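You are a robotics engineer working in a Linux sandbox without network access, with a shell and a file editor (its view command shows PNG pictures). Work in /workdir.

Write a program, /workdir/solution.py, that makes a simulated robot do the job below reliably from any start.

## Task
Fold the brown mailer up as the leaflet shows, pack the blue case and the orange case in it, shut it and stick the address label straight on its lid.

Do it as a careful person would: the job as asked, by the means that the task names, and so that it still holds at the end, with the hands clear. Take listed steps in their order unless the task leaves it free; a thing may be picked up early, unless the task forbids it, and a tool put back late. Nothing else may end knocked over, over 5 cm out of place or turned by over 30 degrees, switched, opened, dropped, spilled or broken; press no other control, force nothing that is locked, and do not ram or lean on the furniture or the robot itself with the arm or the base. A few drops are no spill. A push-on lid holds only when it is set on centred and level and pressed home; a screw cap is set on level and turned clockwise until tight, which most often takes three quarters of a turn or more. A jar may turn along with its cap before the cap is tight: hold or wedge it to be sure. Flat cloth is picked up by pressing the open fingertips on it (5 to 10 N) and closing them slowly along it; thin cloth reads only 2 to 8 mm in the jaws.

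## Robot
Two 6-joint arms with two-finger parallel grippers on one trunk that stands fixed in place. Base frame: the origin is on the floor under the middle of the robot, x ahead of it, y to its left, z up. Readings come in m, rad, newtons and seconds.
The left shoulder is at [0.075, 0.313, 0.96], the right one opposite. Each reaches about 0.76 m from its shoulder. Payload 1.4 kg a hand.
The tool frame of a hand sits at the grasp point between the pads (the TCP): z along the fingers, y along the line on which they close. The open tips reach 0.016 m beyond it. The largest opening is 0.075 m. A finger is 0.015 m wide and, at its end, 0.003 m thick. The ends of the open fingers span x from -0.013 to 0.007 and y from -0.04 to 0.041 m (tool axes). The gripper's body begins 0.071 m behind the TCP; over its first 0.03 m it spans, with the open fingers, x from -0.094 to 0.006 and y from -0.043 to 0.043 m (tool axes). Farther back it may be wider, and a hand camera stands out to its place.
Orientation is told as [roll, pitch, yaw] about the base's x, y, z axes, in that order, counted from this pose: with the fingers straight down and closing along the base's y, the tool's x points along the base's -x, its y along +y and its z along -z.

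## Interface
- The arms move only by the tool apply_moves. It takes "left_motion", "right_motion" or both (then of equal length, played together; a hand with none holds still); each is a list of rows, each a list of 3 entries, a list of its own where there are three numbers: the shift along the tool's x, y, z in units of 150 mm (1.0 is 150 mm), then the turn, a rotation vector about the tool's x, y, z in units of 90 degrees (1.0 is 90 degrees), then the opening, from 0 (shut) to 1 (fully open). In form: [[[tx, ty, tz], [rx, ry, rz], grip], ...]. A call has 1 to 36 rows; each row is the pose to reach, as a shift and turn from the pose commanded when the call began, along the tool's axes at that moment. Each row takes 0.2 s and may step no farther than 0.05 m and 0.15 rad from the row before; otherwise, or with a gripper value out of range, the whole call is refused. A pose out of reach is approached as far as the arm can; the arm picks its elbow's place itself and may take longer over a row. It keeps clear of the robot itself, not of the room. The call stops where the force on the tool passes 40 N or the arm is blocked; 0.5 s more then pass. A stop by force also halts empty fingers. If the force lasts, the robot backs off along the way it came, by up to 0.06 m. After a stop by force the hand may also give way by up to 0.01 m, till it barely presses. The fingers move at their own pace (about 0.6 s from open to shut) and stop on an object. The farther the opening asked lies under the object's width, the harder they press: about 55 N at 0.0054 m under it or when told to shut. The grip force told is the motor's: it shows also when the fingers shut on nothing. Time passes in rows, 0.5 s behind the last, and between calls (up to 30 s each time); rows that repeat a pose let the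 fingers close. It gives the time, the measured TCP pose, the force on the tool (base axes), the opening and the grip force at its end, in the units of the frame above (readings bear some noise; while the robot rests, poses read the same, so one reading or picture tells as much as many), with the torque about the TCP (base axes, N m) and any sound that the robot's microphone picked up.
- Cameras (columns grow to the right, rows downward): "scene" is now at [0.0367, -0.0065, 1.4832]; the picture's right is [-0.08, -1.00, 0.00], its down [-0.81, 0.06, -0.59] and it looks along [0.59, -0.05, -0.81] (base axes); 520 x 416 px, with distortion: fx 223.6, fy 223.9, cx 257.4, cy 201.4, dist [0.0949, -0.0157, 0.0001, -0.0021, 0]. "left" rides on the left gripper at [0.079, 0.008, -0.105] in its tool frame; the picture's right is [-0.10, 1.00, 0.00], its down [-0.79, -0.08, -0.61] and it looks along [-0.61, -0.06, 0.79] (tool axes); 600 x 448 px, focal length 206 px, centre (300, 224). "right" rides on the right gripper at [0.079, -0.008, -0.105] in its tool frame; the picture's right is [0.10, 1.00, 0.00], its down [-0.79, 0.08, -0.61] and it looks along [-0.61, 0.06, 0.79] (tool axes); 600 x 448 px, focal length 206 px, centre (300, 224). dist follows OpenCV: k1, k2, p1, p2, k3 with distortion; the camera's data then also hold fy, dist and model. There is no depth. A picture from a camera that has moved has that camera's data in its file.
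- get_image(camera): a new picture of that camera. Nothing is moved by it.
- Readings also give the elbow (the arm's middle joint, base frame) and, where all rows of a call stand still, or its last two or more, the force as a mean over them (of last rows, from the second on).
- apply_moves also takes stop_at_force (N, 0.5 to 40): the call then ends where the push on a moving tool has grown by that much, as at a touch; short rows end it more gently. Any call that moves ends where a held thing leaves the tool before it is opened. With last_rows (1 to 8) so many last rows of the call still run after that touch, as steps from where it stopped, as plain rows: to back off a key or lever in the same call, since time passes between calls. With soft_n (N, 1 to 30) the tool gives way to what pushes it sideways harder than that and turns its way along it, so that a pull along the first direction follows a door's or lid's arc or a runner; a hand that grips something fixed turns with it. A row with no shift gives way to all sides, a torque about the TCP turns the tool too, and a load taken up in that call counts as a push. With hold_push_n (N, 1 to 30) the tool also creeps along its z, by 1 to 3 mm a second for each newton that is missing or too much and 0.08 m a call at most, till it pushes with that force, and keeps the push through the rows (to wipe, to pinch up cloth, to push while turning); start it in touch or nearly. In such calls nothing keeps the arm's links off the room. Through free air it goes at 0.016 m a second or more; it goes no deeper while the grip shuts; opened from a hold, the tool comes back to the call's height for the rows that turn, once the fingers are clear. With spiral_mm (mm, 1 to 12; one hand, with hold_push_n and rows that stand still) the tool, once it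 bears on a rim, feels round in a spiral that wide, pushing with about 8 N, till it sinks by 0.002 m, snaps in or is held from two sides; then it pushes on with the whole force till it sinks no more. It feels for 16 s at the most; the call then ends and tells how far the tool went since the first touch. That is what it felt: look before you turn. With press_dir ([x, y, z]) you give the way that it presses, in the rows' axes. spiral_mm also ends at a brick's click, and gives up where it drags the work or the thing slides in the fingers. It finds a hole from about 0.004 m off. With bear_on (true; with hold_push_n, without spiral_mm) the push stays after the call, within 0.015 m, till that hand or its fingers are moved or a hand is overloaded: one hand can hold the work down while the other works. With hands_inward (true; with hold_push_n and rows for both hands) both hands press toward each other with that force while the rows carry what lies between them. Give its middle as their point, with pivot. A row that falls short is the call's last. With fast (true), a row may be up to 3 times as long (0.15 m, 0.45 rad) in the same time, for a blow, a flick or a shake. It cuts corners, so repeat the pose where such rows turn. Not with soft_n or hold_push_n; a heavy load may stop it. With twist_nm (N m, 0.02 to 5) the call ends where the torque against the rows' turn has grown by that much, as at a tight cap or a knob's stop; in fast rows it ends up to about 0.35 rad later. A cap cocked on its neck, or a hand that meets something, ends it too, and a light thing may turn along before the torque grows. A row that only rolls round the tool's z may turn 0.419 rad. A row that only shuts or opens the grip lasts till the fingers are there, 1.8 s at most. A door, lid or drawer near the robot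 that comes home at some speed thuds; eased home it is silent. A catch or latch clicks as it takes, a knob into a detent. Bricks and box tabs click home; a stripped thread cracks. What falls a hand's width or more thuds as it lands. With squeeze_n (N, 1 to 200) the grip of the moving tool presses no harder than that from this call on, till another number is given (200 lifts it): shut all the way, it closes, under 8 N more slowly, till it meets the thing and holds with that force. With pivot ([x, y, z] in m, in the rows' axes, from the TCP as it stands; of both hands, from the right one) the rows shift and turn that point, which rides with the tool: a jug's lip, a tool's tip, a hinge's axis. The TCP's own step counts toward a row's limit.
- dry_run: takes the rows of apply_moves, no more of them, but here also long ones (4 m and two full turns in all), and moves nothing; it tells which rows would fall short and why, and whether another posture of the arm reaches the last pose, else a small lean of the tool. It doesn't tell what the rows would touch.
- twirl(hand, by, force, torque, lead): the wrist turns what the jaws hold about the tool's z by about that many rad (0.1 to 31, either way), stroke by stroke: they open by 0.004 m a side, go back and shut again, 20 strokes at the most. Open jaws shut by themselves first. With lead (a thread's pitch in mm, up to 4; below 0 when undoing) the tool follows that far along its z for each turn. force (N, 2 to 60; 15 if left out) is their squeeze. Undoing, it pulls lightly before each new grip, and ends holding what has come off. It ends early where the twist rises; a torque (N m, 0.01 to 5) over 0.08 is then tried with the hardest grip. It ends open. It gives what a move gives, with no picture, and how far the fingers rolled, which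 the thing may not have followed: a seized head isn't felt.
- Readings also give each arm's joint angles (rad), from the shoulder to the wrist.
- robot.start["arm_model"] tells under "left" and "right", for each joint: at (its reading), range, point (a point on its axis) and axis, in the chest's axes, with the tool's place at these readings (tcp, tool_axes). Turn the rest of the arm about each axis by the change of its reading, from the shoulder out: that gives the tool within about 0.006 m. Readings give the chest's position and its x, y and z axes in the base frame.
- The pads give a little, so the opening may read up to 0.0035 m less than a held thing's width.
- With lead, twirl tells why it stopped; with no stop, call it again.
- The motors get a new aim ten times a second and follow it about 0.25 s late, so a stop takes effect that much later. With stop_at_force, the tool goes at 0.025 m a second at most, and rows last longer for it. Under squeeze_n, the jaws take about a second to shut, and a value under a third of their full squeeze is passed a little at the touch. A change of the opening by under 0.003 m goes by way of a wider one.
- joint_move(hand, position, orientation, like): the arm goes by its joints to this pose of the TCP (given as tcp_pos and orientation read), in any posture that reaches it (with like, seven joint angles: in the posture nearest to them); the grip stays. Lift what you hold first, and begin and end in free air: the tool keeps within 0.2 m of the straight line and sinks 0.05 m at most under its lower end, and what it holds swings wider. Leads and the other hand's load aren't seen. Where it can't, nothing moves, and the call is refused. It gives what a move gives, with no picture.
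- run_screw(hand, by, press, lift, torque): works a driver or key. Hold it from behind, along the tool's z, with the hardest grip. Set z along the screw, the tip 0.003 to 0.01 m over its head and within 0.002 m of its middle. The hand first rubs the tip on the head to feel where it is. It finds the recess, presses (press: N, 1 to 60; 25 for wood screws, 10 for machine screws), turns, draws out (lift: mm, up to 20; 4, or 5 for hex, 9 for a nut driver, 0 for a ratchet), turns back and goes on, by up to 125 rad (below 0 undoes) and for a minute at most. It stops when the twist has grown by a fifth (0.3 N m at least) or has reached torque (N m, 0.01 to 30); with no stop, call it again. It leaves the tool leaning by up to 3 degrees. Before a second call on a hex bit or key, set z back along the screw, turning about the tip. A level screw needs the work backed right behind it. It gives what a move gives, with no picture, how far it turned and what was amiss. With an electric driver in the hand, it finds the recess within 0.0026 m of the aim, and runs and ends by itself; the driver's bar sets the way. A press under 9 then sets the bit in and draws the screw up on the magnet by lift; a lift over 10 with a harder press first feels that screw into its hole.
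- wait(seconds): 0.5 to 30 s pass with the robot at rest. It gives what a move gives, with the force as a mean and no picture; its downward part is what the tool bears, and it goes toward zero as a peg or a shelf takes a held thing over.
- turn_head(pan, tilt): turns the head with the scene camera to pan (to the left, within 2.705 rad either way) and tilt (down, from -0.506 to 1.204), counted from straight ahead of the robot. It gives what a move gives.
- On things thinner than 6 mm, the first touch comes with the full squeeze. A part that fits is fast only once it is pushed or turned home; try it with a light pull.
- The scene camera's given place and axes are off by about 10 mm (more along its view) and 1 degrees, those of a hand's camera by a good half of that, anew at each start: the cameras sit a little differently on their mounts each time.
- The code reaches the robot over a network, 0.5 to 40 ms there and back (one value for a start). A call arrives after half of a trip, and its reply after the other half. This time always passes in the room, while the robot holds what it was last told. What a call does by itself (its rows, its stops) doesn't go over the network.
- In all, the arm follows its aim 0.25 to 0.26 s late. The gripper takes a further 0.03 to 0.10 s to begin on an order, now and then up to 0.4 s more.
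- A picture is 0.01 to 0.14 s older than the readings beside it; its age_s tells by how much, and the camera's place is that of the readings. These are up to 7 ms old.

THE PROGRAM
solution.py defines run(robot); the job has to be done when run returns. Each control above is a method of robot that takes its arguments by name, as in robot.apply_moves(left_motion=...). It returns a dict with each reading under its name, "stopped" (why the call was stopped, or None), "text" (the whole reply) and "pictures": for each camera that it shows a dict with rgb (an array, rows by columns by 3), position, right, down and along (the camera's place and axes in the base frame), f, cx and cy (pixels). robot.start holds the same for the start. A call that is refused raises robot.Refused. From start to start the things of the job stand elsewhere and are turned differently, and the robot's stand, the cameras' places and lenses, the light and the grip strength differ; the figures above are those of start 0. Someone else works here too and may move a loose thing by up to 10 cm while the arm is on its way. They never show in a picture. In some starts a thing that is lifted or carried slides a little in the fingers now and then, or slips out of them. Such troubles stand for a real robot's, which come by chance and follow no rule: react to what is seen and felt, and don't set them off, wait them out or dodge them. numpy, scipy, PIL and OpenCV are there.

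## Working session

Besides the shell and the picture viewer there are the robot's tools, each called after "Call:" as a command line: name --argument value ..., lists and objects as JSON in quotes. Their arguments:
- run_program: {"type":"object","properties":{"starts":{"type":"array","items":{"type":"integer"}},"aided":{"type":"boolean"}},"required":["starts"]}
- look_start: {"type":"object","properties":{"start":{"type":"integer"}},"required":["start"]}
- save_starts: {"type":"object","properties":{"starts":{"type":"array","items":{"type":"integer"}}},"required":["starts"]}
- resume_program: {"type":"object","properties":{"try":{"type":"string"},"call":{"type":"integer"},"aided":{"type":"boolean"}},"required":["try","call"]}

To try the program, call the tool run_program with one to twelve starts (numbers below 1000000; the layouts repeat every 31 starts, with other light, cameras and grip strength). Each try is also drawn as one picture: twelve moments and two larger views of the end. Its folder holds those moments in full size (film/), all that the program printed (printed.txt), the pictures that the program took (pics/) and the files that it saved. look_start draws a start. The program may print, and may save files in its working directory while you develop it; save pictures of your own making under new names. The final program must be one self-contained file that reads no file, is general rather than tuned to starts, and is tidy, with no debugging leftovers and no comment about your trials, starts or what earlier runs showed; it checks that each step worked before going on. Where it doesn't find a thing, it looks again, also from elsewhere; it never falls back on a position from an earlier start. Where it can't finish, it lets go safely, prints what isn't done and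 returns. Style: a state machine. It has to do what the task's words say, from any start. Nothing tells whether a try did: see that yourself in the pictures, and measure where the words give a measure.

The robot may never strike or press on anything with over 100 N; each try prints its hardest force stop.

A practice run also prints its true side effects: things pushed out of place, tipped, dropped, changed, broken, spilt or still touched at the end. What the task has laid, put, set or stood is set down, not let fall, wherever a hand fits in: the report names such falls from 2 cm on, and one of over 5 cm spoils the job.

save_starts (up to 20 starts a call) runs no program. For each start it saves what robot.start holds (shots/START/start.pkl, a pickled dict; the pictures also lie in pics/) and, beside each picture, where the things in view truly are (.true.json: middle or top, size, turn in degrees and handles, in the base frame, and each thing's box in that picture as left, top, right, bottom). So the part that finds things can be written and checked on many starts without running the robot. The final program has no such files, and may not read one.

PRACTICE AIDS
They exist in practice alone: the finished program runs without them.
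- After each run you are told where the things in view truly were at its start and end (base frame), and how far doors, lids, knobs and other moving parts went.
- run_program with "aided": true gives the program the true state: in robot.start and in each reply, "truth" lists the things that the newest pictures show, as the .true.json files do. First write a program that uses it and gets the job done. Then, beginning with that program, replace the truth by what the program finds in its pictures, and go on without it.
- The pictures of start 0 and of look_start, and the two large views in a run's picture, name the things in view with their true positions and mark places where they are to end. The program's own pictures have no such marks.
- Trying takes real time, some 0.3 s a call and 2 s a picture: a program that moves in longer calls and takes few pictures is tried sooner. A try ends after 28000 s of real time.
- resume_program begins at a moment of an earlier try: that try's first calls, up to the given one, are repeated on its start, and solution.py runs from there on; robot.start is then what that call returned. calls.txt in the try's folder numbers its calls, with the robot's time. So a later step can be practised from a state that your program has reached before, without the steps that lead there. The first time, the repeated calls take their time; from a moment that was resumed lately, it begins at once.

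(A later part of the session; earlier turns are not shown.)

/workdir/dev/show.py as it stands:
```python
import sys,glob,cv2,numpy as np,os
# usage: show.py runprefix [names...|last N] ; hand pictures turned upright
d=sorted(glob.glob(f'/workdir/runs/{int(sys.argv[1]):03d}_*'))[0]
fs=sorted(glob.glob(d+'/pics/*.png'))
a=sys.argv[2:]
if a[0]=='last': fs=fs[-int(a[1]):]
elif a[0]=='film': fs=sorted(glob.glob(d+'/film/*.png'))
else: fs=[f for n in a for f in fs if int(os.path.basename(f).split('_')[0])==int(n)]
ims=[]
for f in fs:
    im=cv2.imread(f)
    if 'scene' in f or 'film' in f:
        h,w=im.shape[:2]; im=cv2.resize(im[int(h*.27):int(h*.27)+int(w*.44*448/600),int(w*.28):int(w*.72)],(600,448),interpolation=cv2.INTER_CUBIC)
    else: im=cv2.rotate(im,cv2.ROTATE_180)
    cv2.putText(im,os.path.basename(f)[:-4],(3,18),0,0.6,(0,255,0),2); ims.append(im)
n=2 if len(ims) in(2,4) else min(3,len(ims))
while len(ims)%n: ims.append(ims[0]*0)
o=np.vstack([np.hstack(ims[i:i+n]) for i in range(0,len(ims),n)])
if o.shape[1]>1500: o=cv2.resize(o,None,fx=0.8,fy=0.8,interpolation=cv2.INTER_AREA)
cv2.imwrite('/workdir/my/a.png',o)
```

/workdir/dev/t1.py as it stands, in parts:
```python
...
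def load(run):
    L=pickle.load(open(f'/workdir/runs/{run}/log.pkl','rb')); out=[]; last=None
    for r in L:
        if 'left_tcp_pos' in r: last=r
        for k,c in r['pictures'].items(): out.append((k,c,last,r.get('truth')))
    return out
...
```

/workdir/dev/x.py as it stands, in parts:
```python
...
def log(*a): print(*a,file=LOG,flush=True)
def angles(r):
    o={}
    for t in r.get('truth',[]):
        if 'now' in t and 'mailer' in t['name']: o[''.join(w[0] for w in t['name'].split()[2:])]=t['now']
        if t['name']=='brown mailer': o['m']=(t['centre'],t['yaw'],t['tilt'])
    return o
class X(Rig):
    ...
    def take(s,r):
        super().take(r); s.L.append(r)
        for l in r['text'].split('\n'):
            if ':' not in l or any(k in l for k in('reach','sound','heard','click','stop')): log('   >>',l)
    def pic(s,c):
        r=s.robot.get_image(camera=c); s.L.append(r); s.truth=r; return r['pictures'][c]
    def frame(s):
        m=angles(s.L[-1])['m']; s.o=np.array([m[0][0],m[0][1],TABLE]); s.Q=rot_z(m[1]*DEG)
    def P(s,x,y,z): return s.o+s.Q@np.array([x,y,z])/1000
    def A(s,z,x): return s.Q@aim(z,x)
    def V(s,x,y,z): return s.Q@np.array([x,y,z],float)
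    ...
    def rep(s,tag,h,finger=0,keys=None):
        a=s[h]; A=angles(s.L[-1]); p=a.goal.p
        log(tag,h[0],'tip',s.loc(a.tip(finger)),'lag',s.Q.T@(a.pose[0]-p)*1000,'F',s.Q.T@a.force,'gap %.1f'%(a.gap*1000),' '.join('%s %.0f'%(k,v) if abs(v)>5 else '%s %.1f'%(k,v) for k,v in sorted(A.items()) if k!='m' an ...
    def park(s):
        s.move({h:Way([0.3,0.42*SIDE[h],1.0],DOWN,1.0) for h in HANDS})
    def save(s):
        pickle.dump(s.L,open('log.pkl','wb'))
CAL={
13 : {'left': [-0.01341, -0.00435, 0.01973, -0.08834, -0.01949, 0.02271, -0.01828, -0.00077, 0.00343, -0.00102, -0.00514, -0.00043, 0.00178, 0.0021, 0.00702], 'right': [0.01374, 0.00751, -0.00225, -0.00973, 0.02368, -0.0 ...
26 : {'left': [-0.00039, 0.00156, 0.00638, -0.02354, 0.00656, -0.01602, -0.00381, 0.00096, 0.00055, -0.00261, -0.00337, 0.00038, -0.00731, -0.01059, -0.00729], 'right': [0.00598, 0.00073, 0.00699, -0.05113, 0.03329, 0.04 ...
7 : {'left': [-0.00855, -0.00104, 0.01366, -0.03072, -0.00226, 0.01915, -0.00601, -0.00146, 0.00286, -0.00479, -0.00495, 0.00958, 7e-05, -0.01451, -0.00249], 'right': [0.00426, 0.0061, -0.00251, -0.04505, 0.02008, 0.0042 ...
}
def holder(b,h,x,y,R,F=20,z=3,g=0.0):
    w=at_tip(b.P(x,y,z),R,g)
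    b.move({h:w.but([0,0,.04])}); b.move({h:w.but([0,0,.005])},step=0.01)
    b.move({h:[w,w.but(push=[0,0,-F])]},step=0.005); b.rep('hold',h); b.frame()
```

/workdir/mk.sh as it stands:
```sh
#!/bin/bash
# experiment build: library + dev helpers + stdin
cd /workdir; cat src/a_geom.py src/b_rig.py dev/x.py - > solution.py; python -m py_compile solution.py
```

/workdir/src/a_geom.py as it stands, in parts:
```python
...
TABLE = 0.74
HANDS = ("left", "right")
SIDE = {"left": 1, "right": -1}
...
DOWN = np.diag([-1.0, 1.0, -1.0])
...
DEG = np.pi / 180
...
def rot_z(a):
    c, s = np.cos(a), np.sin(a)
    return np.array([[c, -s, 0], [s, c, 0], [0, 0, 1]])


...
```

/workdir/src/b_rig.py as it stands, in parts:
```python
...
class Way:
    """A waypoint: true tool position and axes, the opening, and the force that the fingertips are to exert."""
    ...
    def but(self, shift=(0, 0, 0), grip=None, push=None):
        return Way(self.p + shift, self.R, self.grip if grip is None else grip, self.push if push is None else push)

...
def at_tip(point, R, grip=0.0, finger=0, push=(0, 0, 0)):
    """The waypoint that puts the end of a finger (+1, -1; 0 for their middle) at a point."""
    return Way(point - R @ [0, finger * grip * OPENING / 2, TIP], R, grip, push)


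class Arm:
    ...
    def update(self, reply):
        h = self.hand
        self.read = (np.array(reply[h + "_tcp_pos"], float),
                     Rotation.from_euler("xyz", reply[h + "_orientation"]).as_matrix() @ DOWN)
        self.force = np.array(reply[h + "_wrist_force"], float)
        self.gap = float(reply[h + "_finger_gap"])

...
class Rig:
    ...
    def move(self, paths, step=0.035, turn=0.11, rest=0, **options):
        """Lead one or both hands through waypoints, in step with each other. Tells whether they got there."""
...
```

```bash
cd /workdir; cat $(ls -d runs/* | tail -1)/log.txt; python dev/show.py 15 last 4
```

```text
hold l tip [-16.5 -25.9   0.9] lag [-6.  -5.7 -1.8] F [-2.6 -1.9 25. ] gap 0.0  m [0. 0. 1.] (-88.0, 0)
above r tip [129.8 -74.1   6.9] lag [-0.2 -2.  -0.6] F [ 0.6 -1.7  1.4] gap 45.1  m [0. 0. 1.] (-88.0, 0)
down r tip [131.3 -76.    1. ] lag [ 1.1 -3.7 -0.7] F [0.1 0.7 4.6] gap 45.1  m [0. 0. 1.] (-88.0, 0)
in 3 r tip [125.8 -76.2   1.3] lag [ 2.2 -3.8 -0.3] F [ 3.1 -1.8  4.2] gap 45.8  m [0. 0. 1.] (-88.0, 0)
in 6 r tip [122.5 -75.8   1.5] lag [-1.  -3.4  0.2] F [ 7.  -1.8  2.8] gap 46.0  m [0. 0. 1.] (-88.0, 0)
in 8 r tip [121.9 -75.9   2. ] lag [-1.5 -3.5  0.6] F [6.5 1.2 3.3] gap 46.0  m [0. 0. 1.] (-88.0, 0)
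arc 0 r tip [121.6 -75.8   3.6] lag [-2.  -3.4  2.3] F [ 7.3  2.  -0.6] gap 46.3 rfe 1.2 m [0. 0. 1.] (-88.0, 0)
arc 5 r tip [121.8 -75.8   4.7] lag [-1.7 -3.5 -0.4] F [ 7.3  1.5 -0.5] gap 46.3 fw 0.3 rfe 3.1 m [0. 0. 1.] (-88.0, 0)
arc 10 r tip [121.9 -76.    7.2] lag [-1.  -3.8 -1.7] F [ 6.1 -0.2 -0.2] gap 46.0 fw 0.3 rfe 6 m [0. 0. 1.] (-88.0, 0)
arc 15 r tip [121.4 -76.    9. ] lag [-0.8 -3.9 -3.7] F [ 5.5  0.4 -0.3] gap 46.0 fw 0.3 rfe 8 m [0. 0. 1.] (-88.0, 0)
arc 20 r tip [121.3 -75.9  12.2] lag [ 0.3 -3.7 -4. ] F [ 6.5 -0.3  0.9] gap 46.0 rfe 13 m [0. 0. 1.] (-88.0, 0)
arc 30 r tip [ 97.6 -75.3  20.5] lag [-18.1  -3.6  -1.3] F [ 0.3 -0.3  0. ] gap 45.4  m [0. 0. 1.] (-88.0, 0)
arc 40 r tip [ 95.9 -73.1  24.7] lag [-16.   -1.6  -3.6] F [0.5 1.4 0.2] gap 45.4  m [0. 0. 1.] (-88.0, 0)
arc 50 r tip [ 96.2 -75.6  27. ] lag [-10.9  -3.7  -7. ] F [-0.5  0.6 -0.3] gap 45.4  m [0. 0. 1.] (-88.0, 0)
arc 60 r tip [ 97.6 -77.7  28.5] lag [ -4.2  -5.7 -10.2] F [-0.3  0.5 -1.2] gap 45.4  m [0. 0. 1.] (-88.0, 0)
arc 70 r tip [ 98.9 -78.9  27.8] lag [  3.2  -6.8 -14.5] F [ 0.4 -0.3  0.3] gap 45.4  m [0. 0. 1.] (-88.0, 0)
released r tip [102.2 -72.   65.2] lag [-0.3  0.   2.6] F [ 0.1 -1.8 -0.4] gap 45.4  m [0. 0. 1.] (-88.0, 0)
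waited r tip [100.9 -71.3  65.8] lag [-1.5  0.7  3.2] F [-0.2 -0.2  0.2] gap 45.4  m [0. 0. 1.] (-88.0, 0)
above r tip [205.5  20.7   7.6] lag [ 1.3 -1.3  0.2] F [-0.6 -0.9  0.1] gap 45.4  m [0. 0. 1.] (-88.0, 0)
down r tip [206.2  19.8   0.7] lag [ 2.1 -2.2 -0.9] F [0.2 0.3 3.3] gap 45.0  m [0. 0. 1.] (-88.0, 0)
in 3 r tip [203.7  19.3   0.5] lag [ 6.  -2.6 -1.3] F [5.4 0.3 7.6] gap 45.7  m [0. 0. 1.] (-88.0, 0)
in 6 r tip [194.4  19.7   1. ] lag [-2.7 -2.2 -0.3] F [ 6.4 -1.5  5.2] gap 45.5  m [0. 0. 1.] (-88.0, 0)
arc 0 r tip [195.5  20.4   5.2] lag [-1.8 -1.5  3.9] F [ 3.1 -1.8  0.1] gap 45.8 row 1.7 m [0. 0. 1.] (-88.0, 0)
arc 3 r tip [195.4  20.3   7.2] lag [-1.5 -1.6 -0.1] F [ 3.1 -1.7  0.6] gap 45.8 riw 0.6 row 2.3 rwt 0.9 m [0. 0. 1.] (-88.0, 0)
arc 6 r tip [195.2  20.5  11.3] lag [-1.1 -1.4 -1.9] F [ 4.  -1.2  0.1] gap 45.9 riw 1.7 row 3.0 rwt 2.0 m [0. 0. 1.] (-88.0, 0)
arc 10 r tip [193.9  20.6  19.9] lag [-0.8 -1.3 -1.2] F [ 3.   2.  -0.2] gap 45.8 riw 3.8 row 5 rwt 4.2 m [0. 0. 1.] (-88.0, 0)
arc 15 r tip [175.3  20.2  31.9] lag [-15.3  -1.7   2.3] F [-0.3  0.3 -1.2] gap 45.6 riw 0.5 rwt 0.3 m [0. 0. 1.] (-88.0, 0)
arc 20 r tip [171.4  20.4  40.5] lag [-16.   -1.6   1.6] F [ 0.1  1.2 -0.4] gap 45.6 riw 0.5 rwt 0.3 m [0. 0. 1.] (-88.0, 0)
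arc 25 r tip [169.1  20.2  48.3] lag [-14.3  -1.7   0.4] F [ 0.2 -0.4  0.1] gap 45.6 riw 0.5 rwt 0.3 m [0. 0. 1.] (-88.0, 0)
arc 30 r tip [165.7  19.1  55.4] lag [-12.8  -2.8  -1. ] F [-0.4 -0.1 -1. ] gap 45.6 riw 0.5 rwt 0.3 m [0. 0. 1.] (-88.0, 0)
arc 35 r tip [161.5  20.9  63.6] lag [-11.6  -1.2  -0.8] F [ 0.3  0.6 -0.1] gap 45.6 riw 0.5 rwt 0.3 m [0. 0. 1.] (-88.0, 0)
arc 40 r tip [157.   19.9  69. ] lag [-10.   -2.   -2.9] F [-0.   2.6 -0.2] gap 45.6 riw 0.5 rwt 0.3 m [0. 0. 1.] (-88.0, 0)
arc 50 r tip [148.2  20.   79.4] lag [-5.2 -2.  -5.5] F [-0.7  0.7  0.6] gap 45.6 riw 0.5 rwt 0.3 m [0. 0. 1.] (-88.0, 0)
released r tip [171.7  21.6 105.4] lag [ 1.6 -0.4  0.6] F [-0.3 -1.2 -1.3] gap 45.6 riw 0.5 rwt 0.3 m [0. 0. 1.] (-88.0, 0)
waited r tip [171.6  22.  105.7] lag [ 1.5 -0.1  0.9] F [ 0.8  0.6 -0.7] gap 45.6 riw 0.5 rwt 0.3 m [0. 0. 1.] (-88.0, 0)
```

```bash
cd /workdir; ./mk.sh <<'E'
def run(robot):
    b=X(robot,CAL[13]); b.park(); b.pic('scene'); b.frame()
    holder(b,'left',-30,0,b.A([0.7,0.2,-1],[-1,-1,0]),15)
    def W(th,r,beta,off=0,g=0.6,N=0,down=0):
        t=th*DEG
        R=b.A([-np.sin(beta*DEG),0,-np.cos(beta*DEG)],[0,-1,0]); f=1 if R[2,1]<0 else -1
        return at_tip(b.P(83+r*np.cos(t)+off*np.sin(t),24,1.5+r*np.sin(t)-off*np.cos(t)),R,g,f,push=b.V(-N*np.cos(t),0,-N*np.sin(t)-down))
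    f=1 if W(0,63,15).R[2,1]<0 else -1
    mv=lambda *w,**k: b.move({'right':list(w)},**k)
    B=10
    mv(W(0,121,B,-60)); mv(W(0,121,B,-6),step=0.01); mv(W(0,121,B,0,down=1.5),step=0.003); b.rep('down','right',f)
    mv(W(0,114,B,0,N=4,down=2),step=0.003); b.rep('in','right',f)
    mv(W(0,114,B,N=3),W(8,114,B,N=3),step=0.005); b.rep('up','right',f)
    mv(W(3,114,B,N=2),W(3,122,B),step=0.003); b.rep('released','right',f)
    B=40
    mv(W(3,124,B)); mv(W(0,122,B,down=1.5),step=0.003); b.rep('down','right',f); b.pic('right')
    mv(W(0,112,B,0,N=3,down=2),step=0.003); b.rep('in','right',f)
    for th,r,B in ((3,110,45),(6,104,50),(10,98,55),(15,85,55),(20,60,55),(30,45,55),(45,42,45),(60,42,30)):
        mv(W(th,r,B,2,N=0),step=0.004); b.rep('arc %d'%th,'right',f)
    b.pic('right'); b.pic('scene')
    b.save()
E
```

```text
(no output)
```

Call:
run_program --starts '[13]' --aided true

```text
start 13: the program ran to its end; ended at 33 s after 25 calls; force stops 0; side effects: pin mailer is still touched; picture: runs/016_start13/film.png
truly, at the start (base frame, m): brown mailer middle [0.431, -0.007, 0.741], turned -88.0 degrees; blue case middle [0.578, 0.268, 0.748], turned 11.0 degrees; brown mailer inside top [0.435, -0.006, 0.743], turned -88.0 degrees; orange case middle [0.593, 0.175, 0.748], turned 90.0 degrees; address label middle [0.512, -0.339, 0.815], turned -79.0 degrees; brown mailer right front ear middle [0.359, -0.11, 0.741], turned to -0.0 degrees (shut 90.0, open 0.0); brown mailer right outer wall middle [0.434, -0.118, 0.741], turned to -0.0 degrees (shut 90.0, open 0.0); brown mailer front wall middle [0.354, -0.009, 0.741], turned to 0.0 degrees (shut 90.0, open 0.0); brown mailer right wall top middle [0.435, -0.148, 0.741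], turned to -0.0 degrees (shut 90.0, open 0.0); brown mailer left front ear middle [0.352, 0.092, 0.741], turned to -0.0 degrees (shut 90.0, open 0.0); brown mailer right inner wall middle [0.436, -0.178, 0.741], turned to -0.0 degrees (shut 90.0, open 0.0); brown mailer left inner wall middle [0.426, 0.165, 0.741], turned to -0.0 degrees (shut 90.0, open 0.0); brown mailer left wall top middle [0.427, 0.135, 0.741], turned to -0.0 degrees (shut 90.0, open 0.0); brown mailer left outer wall middle [0.428, 0.104, 0.741], turned to -0.0 degrees (shut 90.0, open 0.0); brown mailer right back ear middle [0.51, -0.106, 0.741], turned to 0.0 degrees (shut 90.0, open 0.0); brown mailer back wall middle [0.508, -0.004, 0.741], turned to -0.0 degrees (shut 90.0, open 0.0)
truly, at the end (base frame, m): brown mailer middle [0.431, -0.007, 0.741], turned -88.0 degrees; blue case middle [0.578, 0.268, 0.748], turned 11.0 degrees; brown mailer inside top [0.435, -0.006, 0.743], turned -88.0 degrees; orange case middle [0.593, 0.175, 0.748], turned 90.0 degrees; address label middle [0.512, -0.339, 0.815], turned -79.0 degrees; brown mailer right outer wall middle [0.435, -0.118, 0.742], turned to 0.0 degrees (shut 90.0, open 0.0); brown mailer left outer wall middle [0.428, 0.104, 0.741], turned to 0.0 degrees (shut 90.0, open 0.0); brown mailer right back ear middle [0.51, -0.106, 0.742], turned to 0.0 degrees (shut 90.0, open 0.0); brown mailer right wall top middle [0.435, -0.148, 0.742], turned to -0.0 degrees (shut 90.0, open 0.0); brown mailer front wall middle [0.354, -0.009, 0.742], turned to 0.0 degrees (shut 90.0, open 0.0); brown mailer back wall middle [0.508, -0.004, 0.741], turned to 0.0 degrees (shut 90.0, open 0.0); brown mailer left front ear middle [0.352, 0.092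, 0.742], turned to 0.0 degrees (shut 90.0, open 0.0); brown mailer left back ear middle [0.503, 0.097, 0.742], turned to 0.0 degrees (shut 90.0, open 0.0); brown mailer right inner wall middle [0.436, -0.178, 0.742], turned to 0.0 degrees (shut 90.0, open 0.0); brown mailer left wall top middle [0.427, 0.135, 0.742], turned to -0.0 degrees (shut 90.0, open 0.0); brown mailer right front ear middle [0.359, -0.11, 0.742], turned to 0.0 degrees (shut 90.0, open 0.0)
truly, parts that move: brown mailer right front ear turns from 90 (shut) to 0 (open) degrees: -0 at the start, -0 to -0 on the way, 0 at the end; brown mailer right outer wall turns from 90 (shut) to 0 (open) degrees: -0 at the start, -0 to 4.5 on the way, 0 at the end; brown mailer front wall turns from 90 (shut) to 0 (open) degrees: 0 at the start, 0 to 0 on the way, 0 at the end; brown mailer right wall top turns from 90 (shut) to 0 (open) degrees: -0 at the start, -0 to 2.8 on the way, -0 at the end; brown mailer left front ear turns from 90 (shut) to 0 (open) degrees: -0 at the start, -0 to -0 on the way, 0 at the end; brown mailer right inner wall turns from 90 (shut) to 0 (open) degrees: -0 at the start, -0 to 2.4 on the way, 0 at the end; brown mailer left inner wall turns from 90 (shut) to 0 (open) degrees: -0 at the start, -0 to -0 on the way, -0 at the end; brown mailer left wall top turns from 90 (shut) to 0 (open) degrees: -0 at the start, -0 to -0 on the way, -0 at the end
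```

```bash
cd /workdir; cat $(ls -d runs/* | tail -1)/log.txt; python dev/show.py 16 last 3
```

```text
hold l tip [-33.3  -2.4   3.5] lag [-3.1 -2.4  0.7] F [-2.  -0.7 19.3] gap 0.0  m [0. 0. 1.] (-88.0, 0)
down r tip [204.   20.    0.9] lag [-0.4 -3.7 -0.6] F [ 0.2 -0.3  2. ] gap 45.6  m [0. 0. 1.] (-88.0, 0)
in r tip [195.   20.4   1.1] lag [-2.2 -3.3 -0. ] F [ 4.8 -0.4  2.1] gap 46.0  m [0. 0. 1.] (-88.0, 0)
up r tip [195.   20.9  16. ] lag [-1.2 -2.8 -1.2] F [ 2.7  0.1 -1.2] gap 45.9 riw 2.4 row 4.5 rwt 2.8 m [0. 0. 1.] (-88.0, 0)
released r tip [205.2  21.4   6.7] lag [ 0.1 -2.4 -1.2] F [ 0.1 -0.8 -0.8] gap 45.4 riw 1.4 row 0.9 rwt 1.3 m [0. 0. 1.] (-88.0, 0)
down r tip [199.3  22.5  12.7] lag [-5.5 -1.7 11.5] F [-0.9 -5.6  9.6] gap 45.4 riw 1.4 row 0.9 rwt 1.3 m [0. 0. 1.] (-88.0, 0)
in r tip [188.4  23.8   5.4] lag [-6.1 -0.1  4.2] F [1.  1.1 2.1] gap 45.4  m [0. 0. 1.] (-88.0, 0)
arc 3 r tip [188.8  23.2   7.3] lag [-4.2 -0.8  2.2] F [-0.4 -0.3  0. ] gap 45.4  m [0. 0. 1.] (-88.0, 0)
arc 6 r tip [183.3  23.3  12.9] lag [-3.3 -0.6  2.7] F [-1.1 -1.3  0.4] gap 45.4  m [0. 0. 1.] (-88.0, 0)
arc 10 r tip [178.5  23.4  17.2] lag [-1.3 -0.5  0.8] F [-1.6 -1.6  0.8] gap 45.4  m [0. 0. 1.] (-88.0, 0)
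arc 15 r tip [165.1  23.3  21.3] lag [-0.5 -0.6 -0.1] F [-0.8  0.3 -0.5] gap 45.4  m [0. 0. 1.] (-88.0, 0)
arc 20 r tip [139.5  23.6  20.1] lag [-0.6 -0.3  0.1] F [-0.2  0.8 -0.8] gap 45.4  m [0. 0. 1.] (-88.0, 0)
arc 30 r tip [122.6  22.5  21.3] lag [-0.4 -1.4 -0.8] F [ 0.1  0.8 -0.4] gap 45.4  m [0. 0. 1.] (-88.0, 0)
arc 45 r tip [113.7  21.8  29. ] lag [-0.5 -2.1 -0.6] F [-0.  -1.2  0. ] gap 45.4  m [0. 0. 1.] (-88.0, 0)
arc 60 r tip [105.6  25.   38.8] lag [-0.3  0.9  2. ] F [-1.1  0.1  0.2] gap 45.4  m [0. 0. 1.] (-88.0, 0)
```

View /workdir/my/a.png

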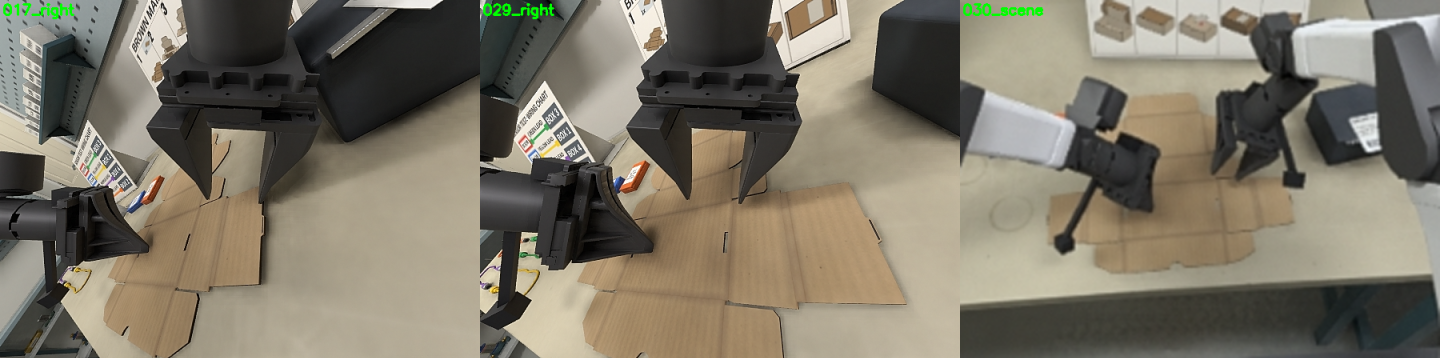

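```bash
cd /workdir; ./mk.sh <<'E'
def run(robot):
    b=X(robot,CAL[13]); b.park(); b.pic('scene'); b.frame(); s=-1; h='left'
    holder(b,'right',-s*30,0,b.A([s*0.7,0.2,-1],[-s,-1,0]),15)
    def W(th,r,beta,off=0,g=0.6,N=0,down=0):
        t=th*DEG
        R=b.A([-s*np.sin(beta*DEG),0,-np.cos(beta*DEG)],[0,-1,0])
        return at_tip(b.P(s*(83+r*np.cos(t)+off*np.sin(t)),24,1.5+r*np.sin(t)-off*np.cos(t)),R,g,f,push=b.V(-s*N*np.cos(t),0,-N*np.sin(t)-down))
    f=-s
    mv=lambda *w,**k: b.move({h:list(w)},**k)
    B=10
    mv(W(0,121,B,-60)); mv(W(0,121,B,-6),step=0.01); mv(W(0,121,B,0,down=1.5),step=0.003); b.rep('down',h,f)
    mv(W(0,114,B,0,N=4,down=2),step=0.003); b.rep('in',h,f)
    mv(W(0,114,B,N=3),W(8,114,B,N=3),step=0.005); b.rep('up',h,f)
    mv(W(3,114,B,N=2),W(3,122,B),step=0.003); b.rep('released',h,f)
    B=40
    mv(W(3,128,B)); mv(W(0,124,B,down=1.5),step=0.003); b.rep('down',h,f); b.pic(h)
    mv(W(0,112,B,0,N=3,down=2),step=0.003); b.rep('in',h,f)
    for th,r,B in ((3,110,45),(6,104,50),(10,98,55),(15,85,55),(20,60,55),(30,45,55),(45,42,45),(60,42,30)):
        mv(W(th,r,B,2,N=0),step=0.004); b.rep('arc %d'%th,h,f)
    b.pic(h); b.pic('scene')
    b.save()
E
```

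```text
(no output)
```

Call:
run_program --starts '[13]' --aided true

```text
start 13: the program ran to its end; ended at 32 s after 25 calls; force stops 0; side effects: pin mailer is still touched; pin mailer left inner is still touched; picture: runs/017_start13/film.png
truly, at the start (base frame, m): brown mailer middle [0.431, -0.007, 0.741], turned -88.0 degrees; blue case middle [0.578, 0.268, 0.748], turned 11.0 degrees; brown mailer inside top [0.435, -0.006, 0.743], turned -88.0 degrees; orange case middle [0.593, 0.175, 0.748], turned 90.0 degrees; address label middle [0.512, -0.339, 0.815], turned -79.0 degrees; brown mailer right front ear middle [0.359, -0.11, 0.741], turned to -0.0 degrees (shut 90.0, open 0.0); brown mailer right outer wall middle [0.434, -0.118, 0.741], turned to -0.0 degrees (shut 90.0, open 0.0); brown mailer front wall middle [0.354, -0.009, 0.741], turned to 0.0 degrees (shut 90.0, open 0.0); brown mailer right wall top middle [0.435, -0.148, 0.741], turned to -0.0 degrees (shut 90.0, open 0.0); brown mailer left front ear middle [0.352, 0.092, 0.741], turned to -0.0 degrees (shut 90.0, open 0.0); brown mailer right inner wall middle [0.436, -0.178, 0.741], turned to -0.0 degrees (shut 90.0, open 0.0); brown mailer left inner wall middle [0.426, 0.165, 0.741], turned to -0.0 degrees (shut 90.0, open 0.0); brown mailer left wall top middle [0.427, 0.135, 0.741], turned to -0.0 degrees (shut 90.0, open 0.0); brown mailer left outer wall middle [0.428, 0.104, 0.741], turned to -0.0 degrees (shut 90.0, open 0.0); brown mailer right back ear middle [0.51, -0.106, 0.741], turned to 0.0 degrees (shut 90.0, open 0.0); brown mailer back wall middle [0.508, -0.004, 0.741], turned to -0.0 degrees (shut 90.0, open 0.0)
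truly, at the end (base frame, m): brown mailer middle [0.431, -0.006, 0.741], turned -88.0 degrees; blue case middle [0.578, 0.268, 0.748], turned 11.0 degrees; brown mailer inside top [0.435, -0.006, 0.743], turned -88.0 degrees; brown mailer left wall top middle [0.428, 0.113, 0.788], turned to 3.4 degrees (shut 90.0, open 0.0); brown mailer left inner wall middle [0.427, 0.129, 0.813], turned to 1.8 degrees (shut 90.0, open 0.0); brown mailer left outer wall middle [0.428, 0.094, 0.763], turned to 52.2 degrees (shut 90.0, open 0.0); brown mailer right outer wall middle [0.434, -0.117, 0.741], turned to 0.0 degrees (shut 90.0, open 0.0); brown mailer left back ear middle [0.504, 0.097, 0.742], turned to 0.0 degrees (shut 90.0, open 0.0); brown mailer front wall middle [0.354, -0.009, 0.741], turned to 0.0 degrees (shut 90.0, open 0.0); brown mailer back wall middle [0.508, -0.004, 0.741], turned to 0.0 degrees (shut 90.0, open 0.0); brown mailer right front ear middle [0.359, -0.11, 0.742], turned to 0.0 degrees (shut 90.0, open 0.0); brown mailer right back ear middle [0.51, -0.105, 0.741], turned to 0.0 degrees (shut 90.0, open 0.0); brown mailer right wall top middle [0.435, -0.148, 0.742], turned to -0.0 degrees (shut 90.0, open 0.0); brown mailer left front ear middle [0.353, 0.093, 0.742], turned to 0.0 degrees (shut 90.0, open 0.0); brown mailer right inner wall middle [0.436, -0.178, 0.742], turned to -0.0 degrees (shut 90.0, open 0.0); brown mailer left lid wing middle [0.581, 0.09, 0.742], turned to -0.0 degrees (shut 90.0, open 0.0)
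truly, parts that move: brown mailer right front ear turns from 90 (shut) to 0 (open) degrees: -0 at the start, -0 to -0 on the way, 0 at the end; brown mailer right outer wall turns from 90 (shut) to 0 (open) degrees: -0 at the start, -0 to -0 on the way, 0 at the end; brown mailer front wall turns from 90 (shut) to 0 (open) degrees: 0 at the start, 0 to 0 on the way, 0 at the end; brown mailer right wall top turns from 90 (shut) to 0 (open) degrees: -0 at the start, -0 to -0 on the way, -0 at the end; brown mailer left front ear turns from 90 (shut) to 0 (open) degrees: -0 at the start, -0 to -0 on the way, 0 at the end; brown mailer right inner wall turns from 90 (shut) to 0 (open) degrees: -0 at the start, -0 to -0 on the way, -0 at the end; brown mailer left inner wall turns from 90 (shut) to 0 (open) degrees: -0 at the start, -0 to 7.7 on the way, 1.8 at the end; brown mailer left wall top turns from 90 (shut) to 0 (open) degrees: -0 at the start, -0 to 8.7 on the way, 3.4 at the end
```

```bash
cd /workdir; cat $(ls -d runs/* | tail -1)/log.txt; python dev/show.py 17 last 3
```

```text
hold r tip [31.3 -2.4  3.6] lag [ 1.1 -2.3  0.7] F [ 0.7  0.2 19.3] gap 0.2  m [-1.  0.  1.] (-88.0, 0)
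down l tip [-203.9   19.9   -1.3] lag [ 0.2 -4.  -2.9] F [0.1 0.1 2.8] gap 45.0  m [0. 0. 1.] (-88.0, 0)
in l tip [-194.6   21.2   -0.6] lag [ 2.3 -2.6 -1.7] F [-4.4 -0.   0.9] gap 45.5  m [0. 0. 1.] (-88.0, 0)
up l tip [-193.7   21.4   16.2] lag [ 1.9 -2.4 -0.9] F [-2.2 -0.7 -0.9] gap 45.0 liw 2.8 low 5 lwt 3.3 m [0. 0. 1.] (-88.0, 0)
released l tip [-206.2   21.     6. ] lag [-1.3 -2.8 -2. ] F [ 0.2  0.2 -0.9] gap 45.0 liw 1.3 low 0.7 lwt 1.2 m [0. 0. 1.] (-88.0, 0)
down l tip [-210.3   22.    -0.9] lag [-2.9 -1.9 -2.4] F [-0.9 -0.8  3.3] gap 45.1 liw 1.3 low 0.7 lwt 1.2 m [0. 0. 1.] (-88.0, 0)
in l tip [-192.3   23.7   -0.1] lag [ 2.6 -0.3 -1.4] F [-2.7  1.4  2. ] gap 45.4 liw 1.3 low 1.3 lwt 1.2 m [0. 0. 1.] (-88.0, 0)
arc 3 l tip [-193.6   23.7    3.4] lag [-0.5 -0.3 -1.9] F [ 0.2 -2.2 -0.4] gap 45.0 liw 1.3 low 3.1 lwt 1.2 m [0. 0. 1.] (-88.0, 0)
arc 6 l tip [-190.7   24.3    7.3] lag [-3.6  0.3 -3.2] F [-0.3 -0.7  0.9] gap 44.9 liw 2.1 low 4.7 lwt 2.5 m [0. 0. 1.] (-88.0, 0)
arc 10 l tip [-183.3   24.6   14. ] lag [-2.9  0.6 -2.6] F [0.1 1.  0.4] gap 44.9 liw 3.6 low 8 lwt 4.2 m [0. 0. 1.] (-88.0, 0)
arc 15 l tip [-172.9   24.1   18.4] lag [-6.8  0.2 -3.2] F [-1.6 -0.  -0.5] gap 44.9 liw 7 low 9 lwt 8 m [0. 0. 1.] (-88.0, 0)
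arc 20 l tip [-144.1   23.1   16.4] lag [-3.6 -0.8 -3.8] F [-1.1  0.2 -1.4] gap 44.9 liw 8 low 15 lwt 9 m [0. 0. 1.] (-88.0, 0)
arc 30 l tip [-129.6   23.8   17.1] lag [-6.   0.  -5.2] F [-1.3  0.6 -0.6] gap 44.9 liw 3.9 low 23 lwt 6 m [0. 0. 1.] (-88.0, 0)
arc 45 l tip [-122.2   24.1   25.6] lag [-7.5  0.  -4.3] F [-0.9 -1.1 -0.5] gap 44.9 liw 2.6 low 36 lwt 4.4 m [0. 0. 1.] (-88.0, 0)
arc 60 l tip [-111.9   23.9   34.9] lag [-5.8 -0.1 -2.2] F [-1.3 -2.3 -1.7] gap 44.9 liw 1.8 low 52 lwt 3.4 m [0. 0. 1.] (-88.0, 0)
```

View /workdir/my/a.png

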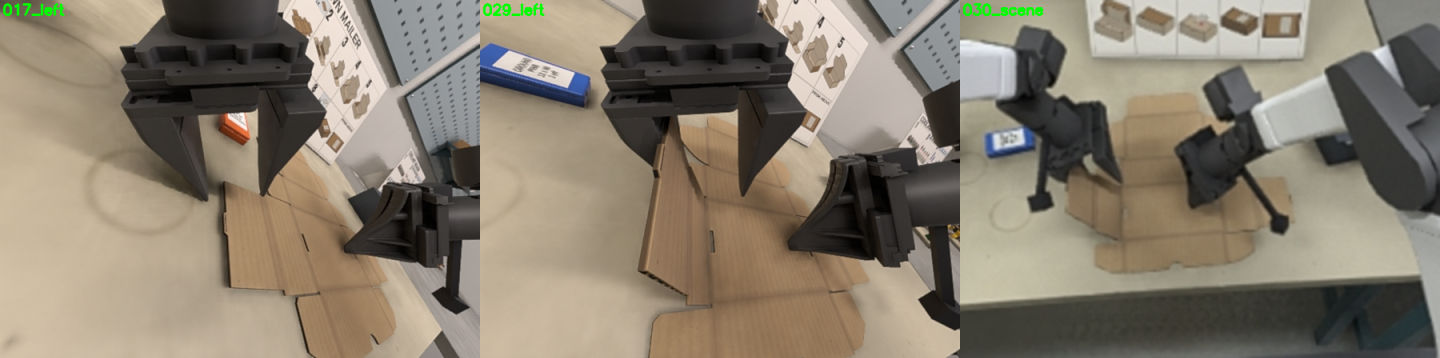

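```bash
cd /workdir; tail -5 runs/017_start13/calls.txt; ./mk.sh <<'E'
def run(robot):
    b=X(robot,CAL[13]); s=-1; h='left'; f=-s
    b.o=np.array([0.431,-0.007,TABLE]); b.Q=rot_z(-88*DEG)
    try: log(len(open('/workdir/mk.sh').read()))
    except Exception as e: log(e)
    b.pic('scene')
    def W(th,r,g,off=0,down=0,dB=0):
        t=th*DEG; beta=90-th+dB
        R=b.A([-s*np.sin(beta*DEG),0,-np.cos(beta*DEG)],[0,-1,0])
        return at_tip(b.P(s*(83.3+r*np.cos(t)+off*np.sin(t)),10,1.5+r*np.sin(t)-off*np.cos(t)),R,g,0,push=b.V(0,0,-down))
    mv=lambda *w,**k: b.move({h:list(w)},**k)
    mv(W(60,42,0.6,-20),W(60,42,0.0),step=0.005,rest=3); b.rep('pinch',h)
    g=b['right'].goal
    b.move({'right':[g.but([0,0,0.06]),g.but([0,0,0.1]),Way([0.3,-0.42,1.0],DOWN,1.0)]}); b.rep('holder off',h)
    last=60
    for top in (70,90,110,130,145):
        mv(*[W(t,42,0,down=2) for t in np.arange(last,top+1,5)],step=0.005); b.rep('bent %d'%top,h)
        mv(W(top,42,0.3),W(top-10,48,0.6),W(top-20,52,1.0),step=0.004,rest=3); b.rep('  free',h)
        if top==110:
            b.take(robot.wait(seconds=20)); b.rep('  waited',h)
        b.pic('scene'); b.rep('  free',h)
        last=angles(b.L[-1]).get('low',top-30)
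        mv(W(last,42,1.0)); mv(W(last,42,0),rest=3)
    b.save()
E
```

```text
21 29.4 s apply_moves
22 30.8 s apply_moves
23 32.3 s apply_moves
24 32.3 s get_image
25 32.3 s get_image
```

Call:
resume_program --try "runs/017_start13" --call 23 --aided true

```text
start 13: the program crashed; ended at 58 s after 13 calls; force stops 0; side effects: pin mailer left inner is still touched; picture: runs/018_start13/film.png
truly, at the start (base frame, m): brown mailer middle [0.431, -0.007, 0.741], turned -88.0 degrees; blue case middle [0.578, 0.268, 0.748], turned 11.0 degrees; brown mailer inside top [0.435, -0.006, 0.743], turned -88.0 degrees; orange case middle [0.593, 0.175, 0.748], turned 90.0 degrees; address label middle [0.512, -0.339, 0.815], turned -79.0 degrees; brown mailer right front ear middle [0.359, -0.11, 0.741], turned to -0.0 degrees (shut 90.0, open 0.0); brown mailer right outer wall middle [0.434, -0.118, 0.741], turned to -0.0 degrees (shut 90.0, open 0.0); brown mailer front wall middle [0.354, -0.009, 0.741], turned to 0.0 degrees (shut 90.0, open 0.0); brown mailer right wall top middle [0.435, -0.148, 0.741], turned to -0.0 degrees (shut 90.0, open 0.0); brown mailer left front ear middle [0.352, 0.092, 0.741], turned to -0.0 degrees (shut 90.0, open 0.0); brown mailer right inner wall middle [0.436, -0.178, 0.741], turned to -0.0 degrees (shut 90.0, open 0.0); brown mailer left inner wall middle [0.426, 0.165, 0.741], turned to -0.0 degrees (shut 90.0, open 0.0); brown mailer left wall top middle [0.427, 0.135, 0.741], turned to -0.0 degrees (shut 90.0, open 0.0); brown mailer left outer wall middle [0.428, 0.104, 0.741], turned to -0.0 degrees (shut 90.0, open 0.0); brown mailer right back ear middle [0.51, -0.106, 0.741], turned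 to 0.0 degrees (shut 90.0, open 0.0); brown mailer back wall middle [0.508, -0.004, 0.741], turned to -0.0 degrees (shut 90.0, open 0.0)
truly, at the end (base frame, m): brown mailer middle [0.424, -0.075, 0.742], turned -88.0 degrees; blue case middle [0.578, 0.268, 0.748], turned 11.0 degrees; brown mailer inside top [0.428, -0.075, 0.744], turned -88.0 degrees; orange case middle [0.593, 0.175, 0.748], turned 90.0 degrees; address label middle [0.512, -0.339, 0.815], turned -79.0 degrees; brown mailer left inner wall middle [0.418, 0.093, 0.763], turned to 22.1 degrees (shut 90.0, open 0.0); brown mailer left wall top middle [0.419, 0.066, 0.749], turned to 1.1 degrees (shut 90.0, open 0.0); brown mailer left outer wall middle [0.42, 0.036, 0.745], turned to 7.2 degrees (shut 90.0, open 0.0); brown mailer left back ear middle [0.496, 0.029, 0.742], turned to 0.5 degrees (shut 90.0, open 0.0); brown mailer left front ear middle [0.345, 0.024, 0.742], turned to 0.6 degrees (shut 90.0, open 0.0); brown mailer left lid wing middle [0.573, 0.022, 0.742], turned to 0.5 degrees (shut 90.0, open 0.0); brown mailer back wall middle [0.501, -0.072, 0.742], turned to -0.1 degrees (shut 90.0, open 0.0); brown mailer front wall middle [0.347, -0.078, 0.742], turned to 0.2 degrees (shut 90.0, open 0.0); brown mailer lid middle [0.576, -0.069, 0.742], turned to -0.0 degrees (shut 90.0, open 0.0); brown mailer tuck flap middle [0.648, -0.067, 0.743], turned to -0.0 degrees (shut 90.0, open 0.0); brown mailer right back ear middle [0.503, -0.173, 0.743], turned to 1.0 degrees (shut 90.0, open 0.0)
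truly, parts that move: brown mailer right front ear turns from 90 (shut) to 0 (open) degrees: -0 at the start, -0 to -0 on the way, 0 at the end; brown mailer right outer wall turns from 90 (shut) to 0 (open) degrees: -0 at the start, -0 to 0.9 on the way, 0.6 at the end; brown mailer front wall turns from 90 (shut) to 0 (open) degrees: 0 at the start, 0 to 0.2 on the way, 0.2 at the end; brown mailer right wall top turns from 90 (shut) to 0 (open) degrees: -0 at the start, -0 to -0 on the way, -0 at the end; brown mailer left front ear turns from 90 (shut) to 0 (open) degrees: -0 at the start, -0 to 0.6 on the way, 0.6 at the end; brown mailer right inner wall turns from 90 (shut) to 0 (open) degrees: -0 at the start, -0 to -0 on the way, -0 at the end; brown mailer left inner wall turns from 90 (shut) to 0 (open) degrees: -0 at the start, -1.5 to 51.9 on the way, 22.1 at the end; brown mailer left wall top turns from 90 (shut) to 0 (open) degrees: -0 at the start, -0.3 to 12 on the way, 1.1 at the end
Traceback (most recent call last):
  File "solution.py", line 306, in run
    mv(*[W(t,42,0,down=2) for t in np.arange(last,top+1,5)],step=0.005); b.rep('bent %d'%top,h)
    ~~^^^^^^^^^^^^^^^^^^^^^^^^^^^^^^^^^^^^^^^^^^^^^^^^^^^^^^^^^^^^^^^^^
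  File "solution.py", line 300, in <lambda>
    mv=lambda *w,**k: b.move({h:list(w)},**k)
                      ~~~~~~^^^^^^^^^^^^^^^^^
  File "solution.py", line 215, in move
    row = {h: Way(*self[h].order(way[h]), way[h].grip) for h in paths}
                   ~~~~~~~~~~~~~^^^^^^^^
  File "solution.py", line 175, in order
    raise Trouble("a pose is out of the %s arm's reach" % self.hand)
<run_path>.Trouble: a pose is out of the left arm's reach
```

```bash
cd /workdir; cat $(ls -d runs/* | tail -1)/log.txt; python dev/show.py 18 last 6
```

```text
165
pinch l tip [-103.7   16.4   40.7] lag [0.7 6.1 2.9] F [-1.2  2.3  0.9] gap 2.5 liw -1.5 low 61 lwt -0.3 m [-1.  0.  1.] (-88.0, 0)
   >> right hand out of reach, approached as far as the arm can: row 16 (row 16: joint 4 at its end (1 is at the shoulder); short by 0.012 m and 0.035 rad)
holder off l tip [-98.4  12.8  42.8] lag [5.7 2.7 4.9] F [-0.5  0.4 -0.1] gap 2.5 liw -1.5 low 58 lwt 0.8 rbe 0.9 row 0.9 m [ 6.8 -6.2  3. ] (-90.0, 1)
bent 70 l tip [-91.3  11.2  43.5] lag [6.1 1.1 2.5] F [-0.3 -1.9  2.2] gap 2.5 bw 0.9 liw -1.5 low 68 lwt 1.4 rbe 0.9 row 0.6 m [ 7.8 -7.3  2. ] (-89.0, 1)
  free l tip [-109.9   10.5   45.3] lag [6.7 0.5 3.8] F [ 0.8 -0.6  0.5] gap 75.1 liw 1.4 low 32 lwt 1.4 rbe 1.0 m [47.8 -7.7  2. ] (-88.0, 0)
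  free l tip [-109.9   10.5   45.3] lag [6.7 0.5 3.8] F [ 0.8 -0.6  0.5] gap 75.1 liw 1.4 low 32 lwt 1.4 rbe 1.0 m [47.8 -7.7  2. ] (-88.0, 0)
bent 90 l tip [-80.8  10.9  48.4] lag [4.6 0.9 4.9] F [-2.5 -2.6  1.9] gap 2.3 lfe 0.5 liw 52 llw 0.3 low 22 lwt 12 rbe 1.0 m [58.8 -8.1  2. ] (-88.0, 0)
  free l tip [-94.3  11.8  54. ] lag [6.6 1.8 3.5] F [ 0.7  1.7 -0.4] gap 75.0 lfe 0.5 liw 23 llw 0.3 low 32 lwt 1.4 rbe 1.0 m [70.7 -8.5  1. ] (-88.0, 0)
  free l tip [-94.3  11.8  54. ] lag [6.6 1.8 3.5] F [ 0.7  1.7 -0.4] gap 75.0 lfe 0.5 liw 23 llw 0.3 low 32 lwt 1.4 rbe 1.0 m [70.7 -8.5  1. ] (-88.0, 0)
```

```bash
cd /workdir; cat >> dev/x.py <<'E'
def keep(b,name='rig.pkl'):
    pickle.dump({h:b[h].__dict__|{'goal':b[h].goal.__dict__} for h in HANDS}|{'o':b.o,'Q':b.Q},open(name,'wb'))
def restore(b,path):
    d=pickle.load(open(path,'rb')); b.o,b.Q=d['o'],d['Q']
    for h in HANDS:
        b[h].__dict__.update(d[h]); b[h].goal=Way(**d[h]['goal'])
def scoop_side(b,h):
    s=-SIDE[h]; f=-s
    def W(th,r,beta,off=0,g=0.6,N=0,down=0):
        t=th*DEG
        R=b.A([-s*np.sin(beta*DEG),0,-np.cos(beta*DEG)],[0,-1,0])
        return at_tip(b.P(s*(83+r*np.cos(t)+off*np.sin(t)),24,1.5+r*np.sin(t)-off*np.cos(t)),R,g,f,push=b.V(-s*N*np.cos(t),0,-N*np.sin(t)-down))
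    mv=lambda *w,**k: b.move({h:list(w)},**k)
    B=10
    mv(W(0,121,B,-60)); mv(W(0,121,B,-6),step=0.01); mv(W(0,121,B,0,down=1.5),W(0,114,B,0,N=4,down=2),step=0.003)
    mv(W(0,114,B,N=3),W(8,114,B,N=3),step=0.005); b.rep('up',h,f)
    mv(W(3,114,B,N=2),W(3,122,B),step=0.003); b.rep('released',h,f)
    B=40
    mv(W(3,128,B)); mv(W(0,124,B,down=1.5),W(0,112,B,0,N=3,down=2),step=0.003); b.rep('in',h,f)
    mv(*[W(th,r,B,2) for th,r,B in ((3,110,45),(6,104,50),(10,98,55),(15,85,55),(20,60,55),(30,45,55),(45,42,45),(60,42,30))],step=0.008); b.rep('raised',h,f)
    return W
E
./mk.sh <<'E'
def run(robot):
    b=X(robot,CAL[13]); b.park(); b.pic('scene'); b.frame(); s=-1; h='left'; f=-s
    holder(b,'right',-s*55,0,b.A([s*0.8,0.2,-1],[-s,-1,0]),15)
    W=scoop_side(b,h); b.pic('scene')
    mv=lambda *w,**k: b.move({h:list(w)},**k)
    mv(W(75,42,20,2,0.8),W(92,42,10,2,0.8),step=0.008); b.rep('bent',h,f)
    mv(W(75,42,20,2,0.8),W(55,42,35,10,0.8),step=0.008); b.rep('free',h,f)
    mv(W(55,130,35,20,0.8),W(45,140,50,20,0.0)); b.rep('out',h,f)
    mv(W(40,70,62,6,0.0),W(45,46,62,3,0.0))
    for top in (100,110,125,140,155):
        mv(*[W(t,46,55-max(0,t-100)*0.3,2,0.0) for t in np.linspace(60,top,6)],step=0.008); b.rep('bent',h,f)
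        mv(*[W(t,46,55-max(0,t-100)*0.3,2,0.0) for t in np.linspace(top,60,6)],step=0.008); b.rep('  free',h,f)
        if top==125:
            b.take(robot.wait(seconds=25)); b.rep('  waited',h); b.pic('scene')
    b.save()
E
```

```text
(no output)
```

Call:
run_program --starts '[13]' --aided true

```text
start 13: the program ran to its end; ended at 83 s after 30 calls; force stops 0; side effects: pin mailer is still touched; pin mailer left inner is still touched; picture: runs/019_start13/film.png
truly, at the start (base frame, m): brown mailer middle [0.431, -0.007, 0.741], turned -88.0 degrees; blue case middle [0.578, 0.268, 0.748], turned 11.0 degrees; brown mailer inside top [0.435, -0.006, 0.743], turned -88.0 degrees; orange case middle [0.593, 0.175, 0.748], turned 90.0 degrees; address label middle [0.512, -0.339, 0.815], turned -79.0 degrees; brown mailer right front ear middle [0.359, -0.11, 0.741], turned to -0.0 degrees (shut 90.0, open 0.0); brown mailer right outer wall middle [0.434, -0.118, 0.741], turned to -0.0 degrees (shut 90.0, open 0.0); brown mailer front wall middle [0.354, -0.009, 0.741], turned to 0.0 degrees (shut 90.0, open 0.0); brown mailer right wall top middle [0.435, -0.148, 0.741], turned to -0.0 degrees (shut 90.0, open 0.0); brown mailer left front ear middle [0.352, 0.092, 0.741], turned to -0.0 degrees (shut 90.0, open 0.0); brown mailer right inner wall middle [0.436, -0.178, 0.741], turned to -0.0 degrees (shut 90.0, open 0.0); brown mailer left inner wall middle [0.426, 0.165, 0.741], turned to -0.0 degrees (shut 90.0, open 0.0); brown mailer left wall top middle [0.427, 0.135, 0.741], turned to -0.0 degrees (shut 90.0, open 0.0); brown mailer left outer wall middle [0.428, 0.104, 0.741], turned to -0.0 degrees (shut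 90.0, open 0.0); brown mailer right back ear middle [0.51, -0.106, 0.741], turned to 0.0 degrees (shut 90.0, open 0.0); brown mailer back wall middle [0.508, -0.004, 0.741], turned to -0.0 degrees (shut 90.0, open 0.0)
truly, at the end (base frame, m): brown mailer middle [0.433, -0.008, 0.741], turned -90.0 degrees; blue case middle [0.578, 0.268, 0.748], turned 11.0 degrees; brown mailer inside top [0.437, -0.008, 0.743], turned -90.0 degrees; orange case middle [0.593, 0.175, 0.748], turned 90.0 degrees; address label middle [0.512, -0.339, 0.815], turned -79.0 degrees; brown mailer left inner wall middle [0.432, 0.147, 0.774], turned to 35.8 degrees (shut 90.0, open 0.0); brown mailer right outer wall middle [0.434, -0.119, 0.742], turned to 0.1 degrees (shut 90.0, open 0.0); brown mailer left wall top middle [0.433, 0.133, 0.749], turned to 23.5 degrees (shut 90.0, open 0.0); brown mailer left outer wall middle [0.433, 0.103, 0.744], turned to 5.6 degrees (shut 90.0, open 0.0); brown mailer right wall top middle [0.434, -0.15, 0.742], turned to -0.0 degrees (shut 90.0, open 0.0); brown mailer left back ear middle [0.508, 0.094, 0.742], turned to 0.0 degrees (shut 90.0, open 0.0); brown mailer right front ear middle [0.358, -0.11, 0.742], turned to 0.0 degrees (shut 90.0, open 0.0); brown mailer right back ear middle [0.509, -0.109, 0.742], turned to 0.0 degrees (shut 90.0, open 0.0); brown mailer front wall middle [0.357, -0.008, 0.742], turned to 0.0 degrees (shut 90.0, open 0.0); brown mailer back wall middle [0.51, -0.008, 0.742], turned to 0.0 degrees (shut 90.0, open 0.0); brown mailer right inner wall middle [0.434, -0.18, 0.742], turned to -0.0 degrees (shut 90.0, open 0.0)
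truly, parts that move: brown mailer right front ear turns from 90 (shut) to 0 (open) degrees: -0 at the start, -0 to -0 on the way, 0 at the end; brown mailer right outer wall turns from 90 (shut) to 0 (open) degrees: -0 at the start, -0 to 0.1 on the way, 0.1 at the end; brown mailer front wall turns from 90 (shut) to 0 (open) degrees: 0 at the start, 0 to 0 on the way, 0 at the end; brown mailer right wall top turns from 90 (shut) to 0 (open) degrees: -0 at the start, -0 to -0 on the way, -0 at the end; brown mailer left front ear turns from 90 (shut) to 0 (open) degrees: -0 at the start, -0 to -0 on the way, -0 at the end; brown mailer right inner wall turns from 90 (shut) to 0 (open) degrees: -0 at the start, -0 to -0 on the way, -0 at the end; brown mailer left inner wall turns from 90 (shut) to 0 (open) degrees: -0 at the start, -0 to 77.4 on the way, 35.8 at the end; brown mailer left wall top turns from 90 (shut) to 0 (open) degrees: -0 at the start, -0 to 57.6 on the way, 23.5 at the end
```

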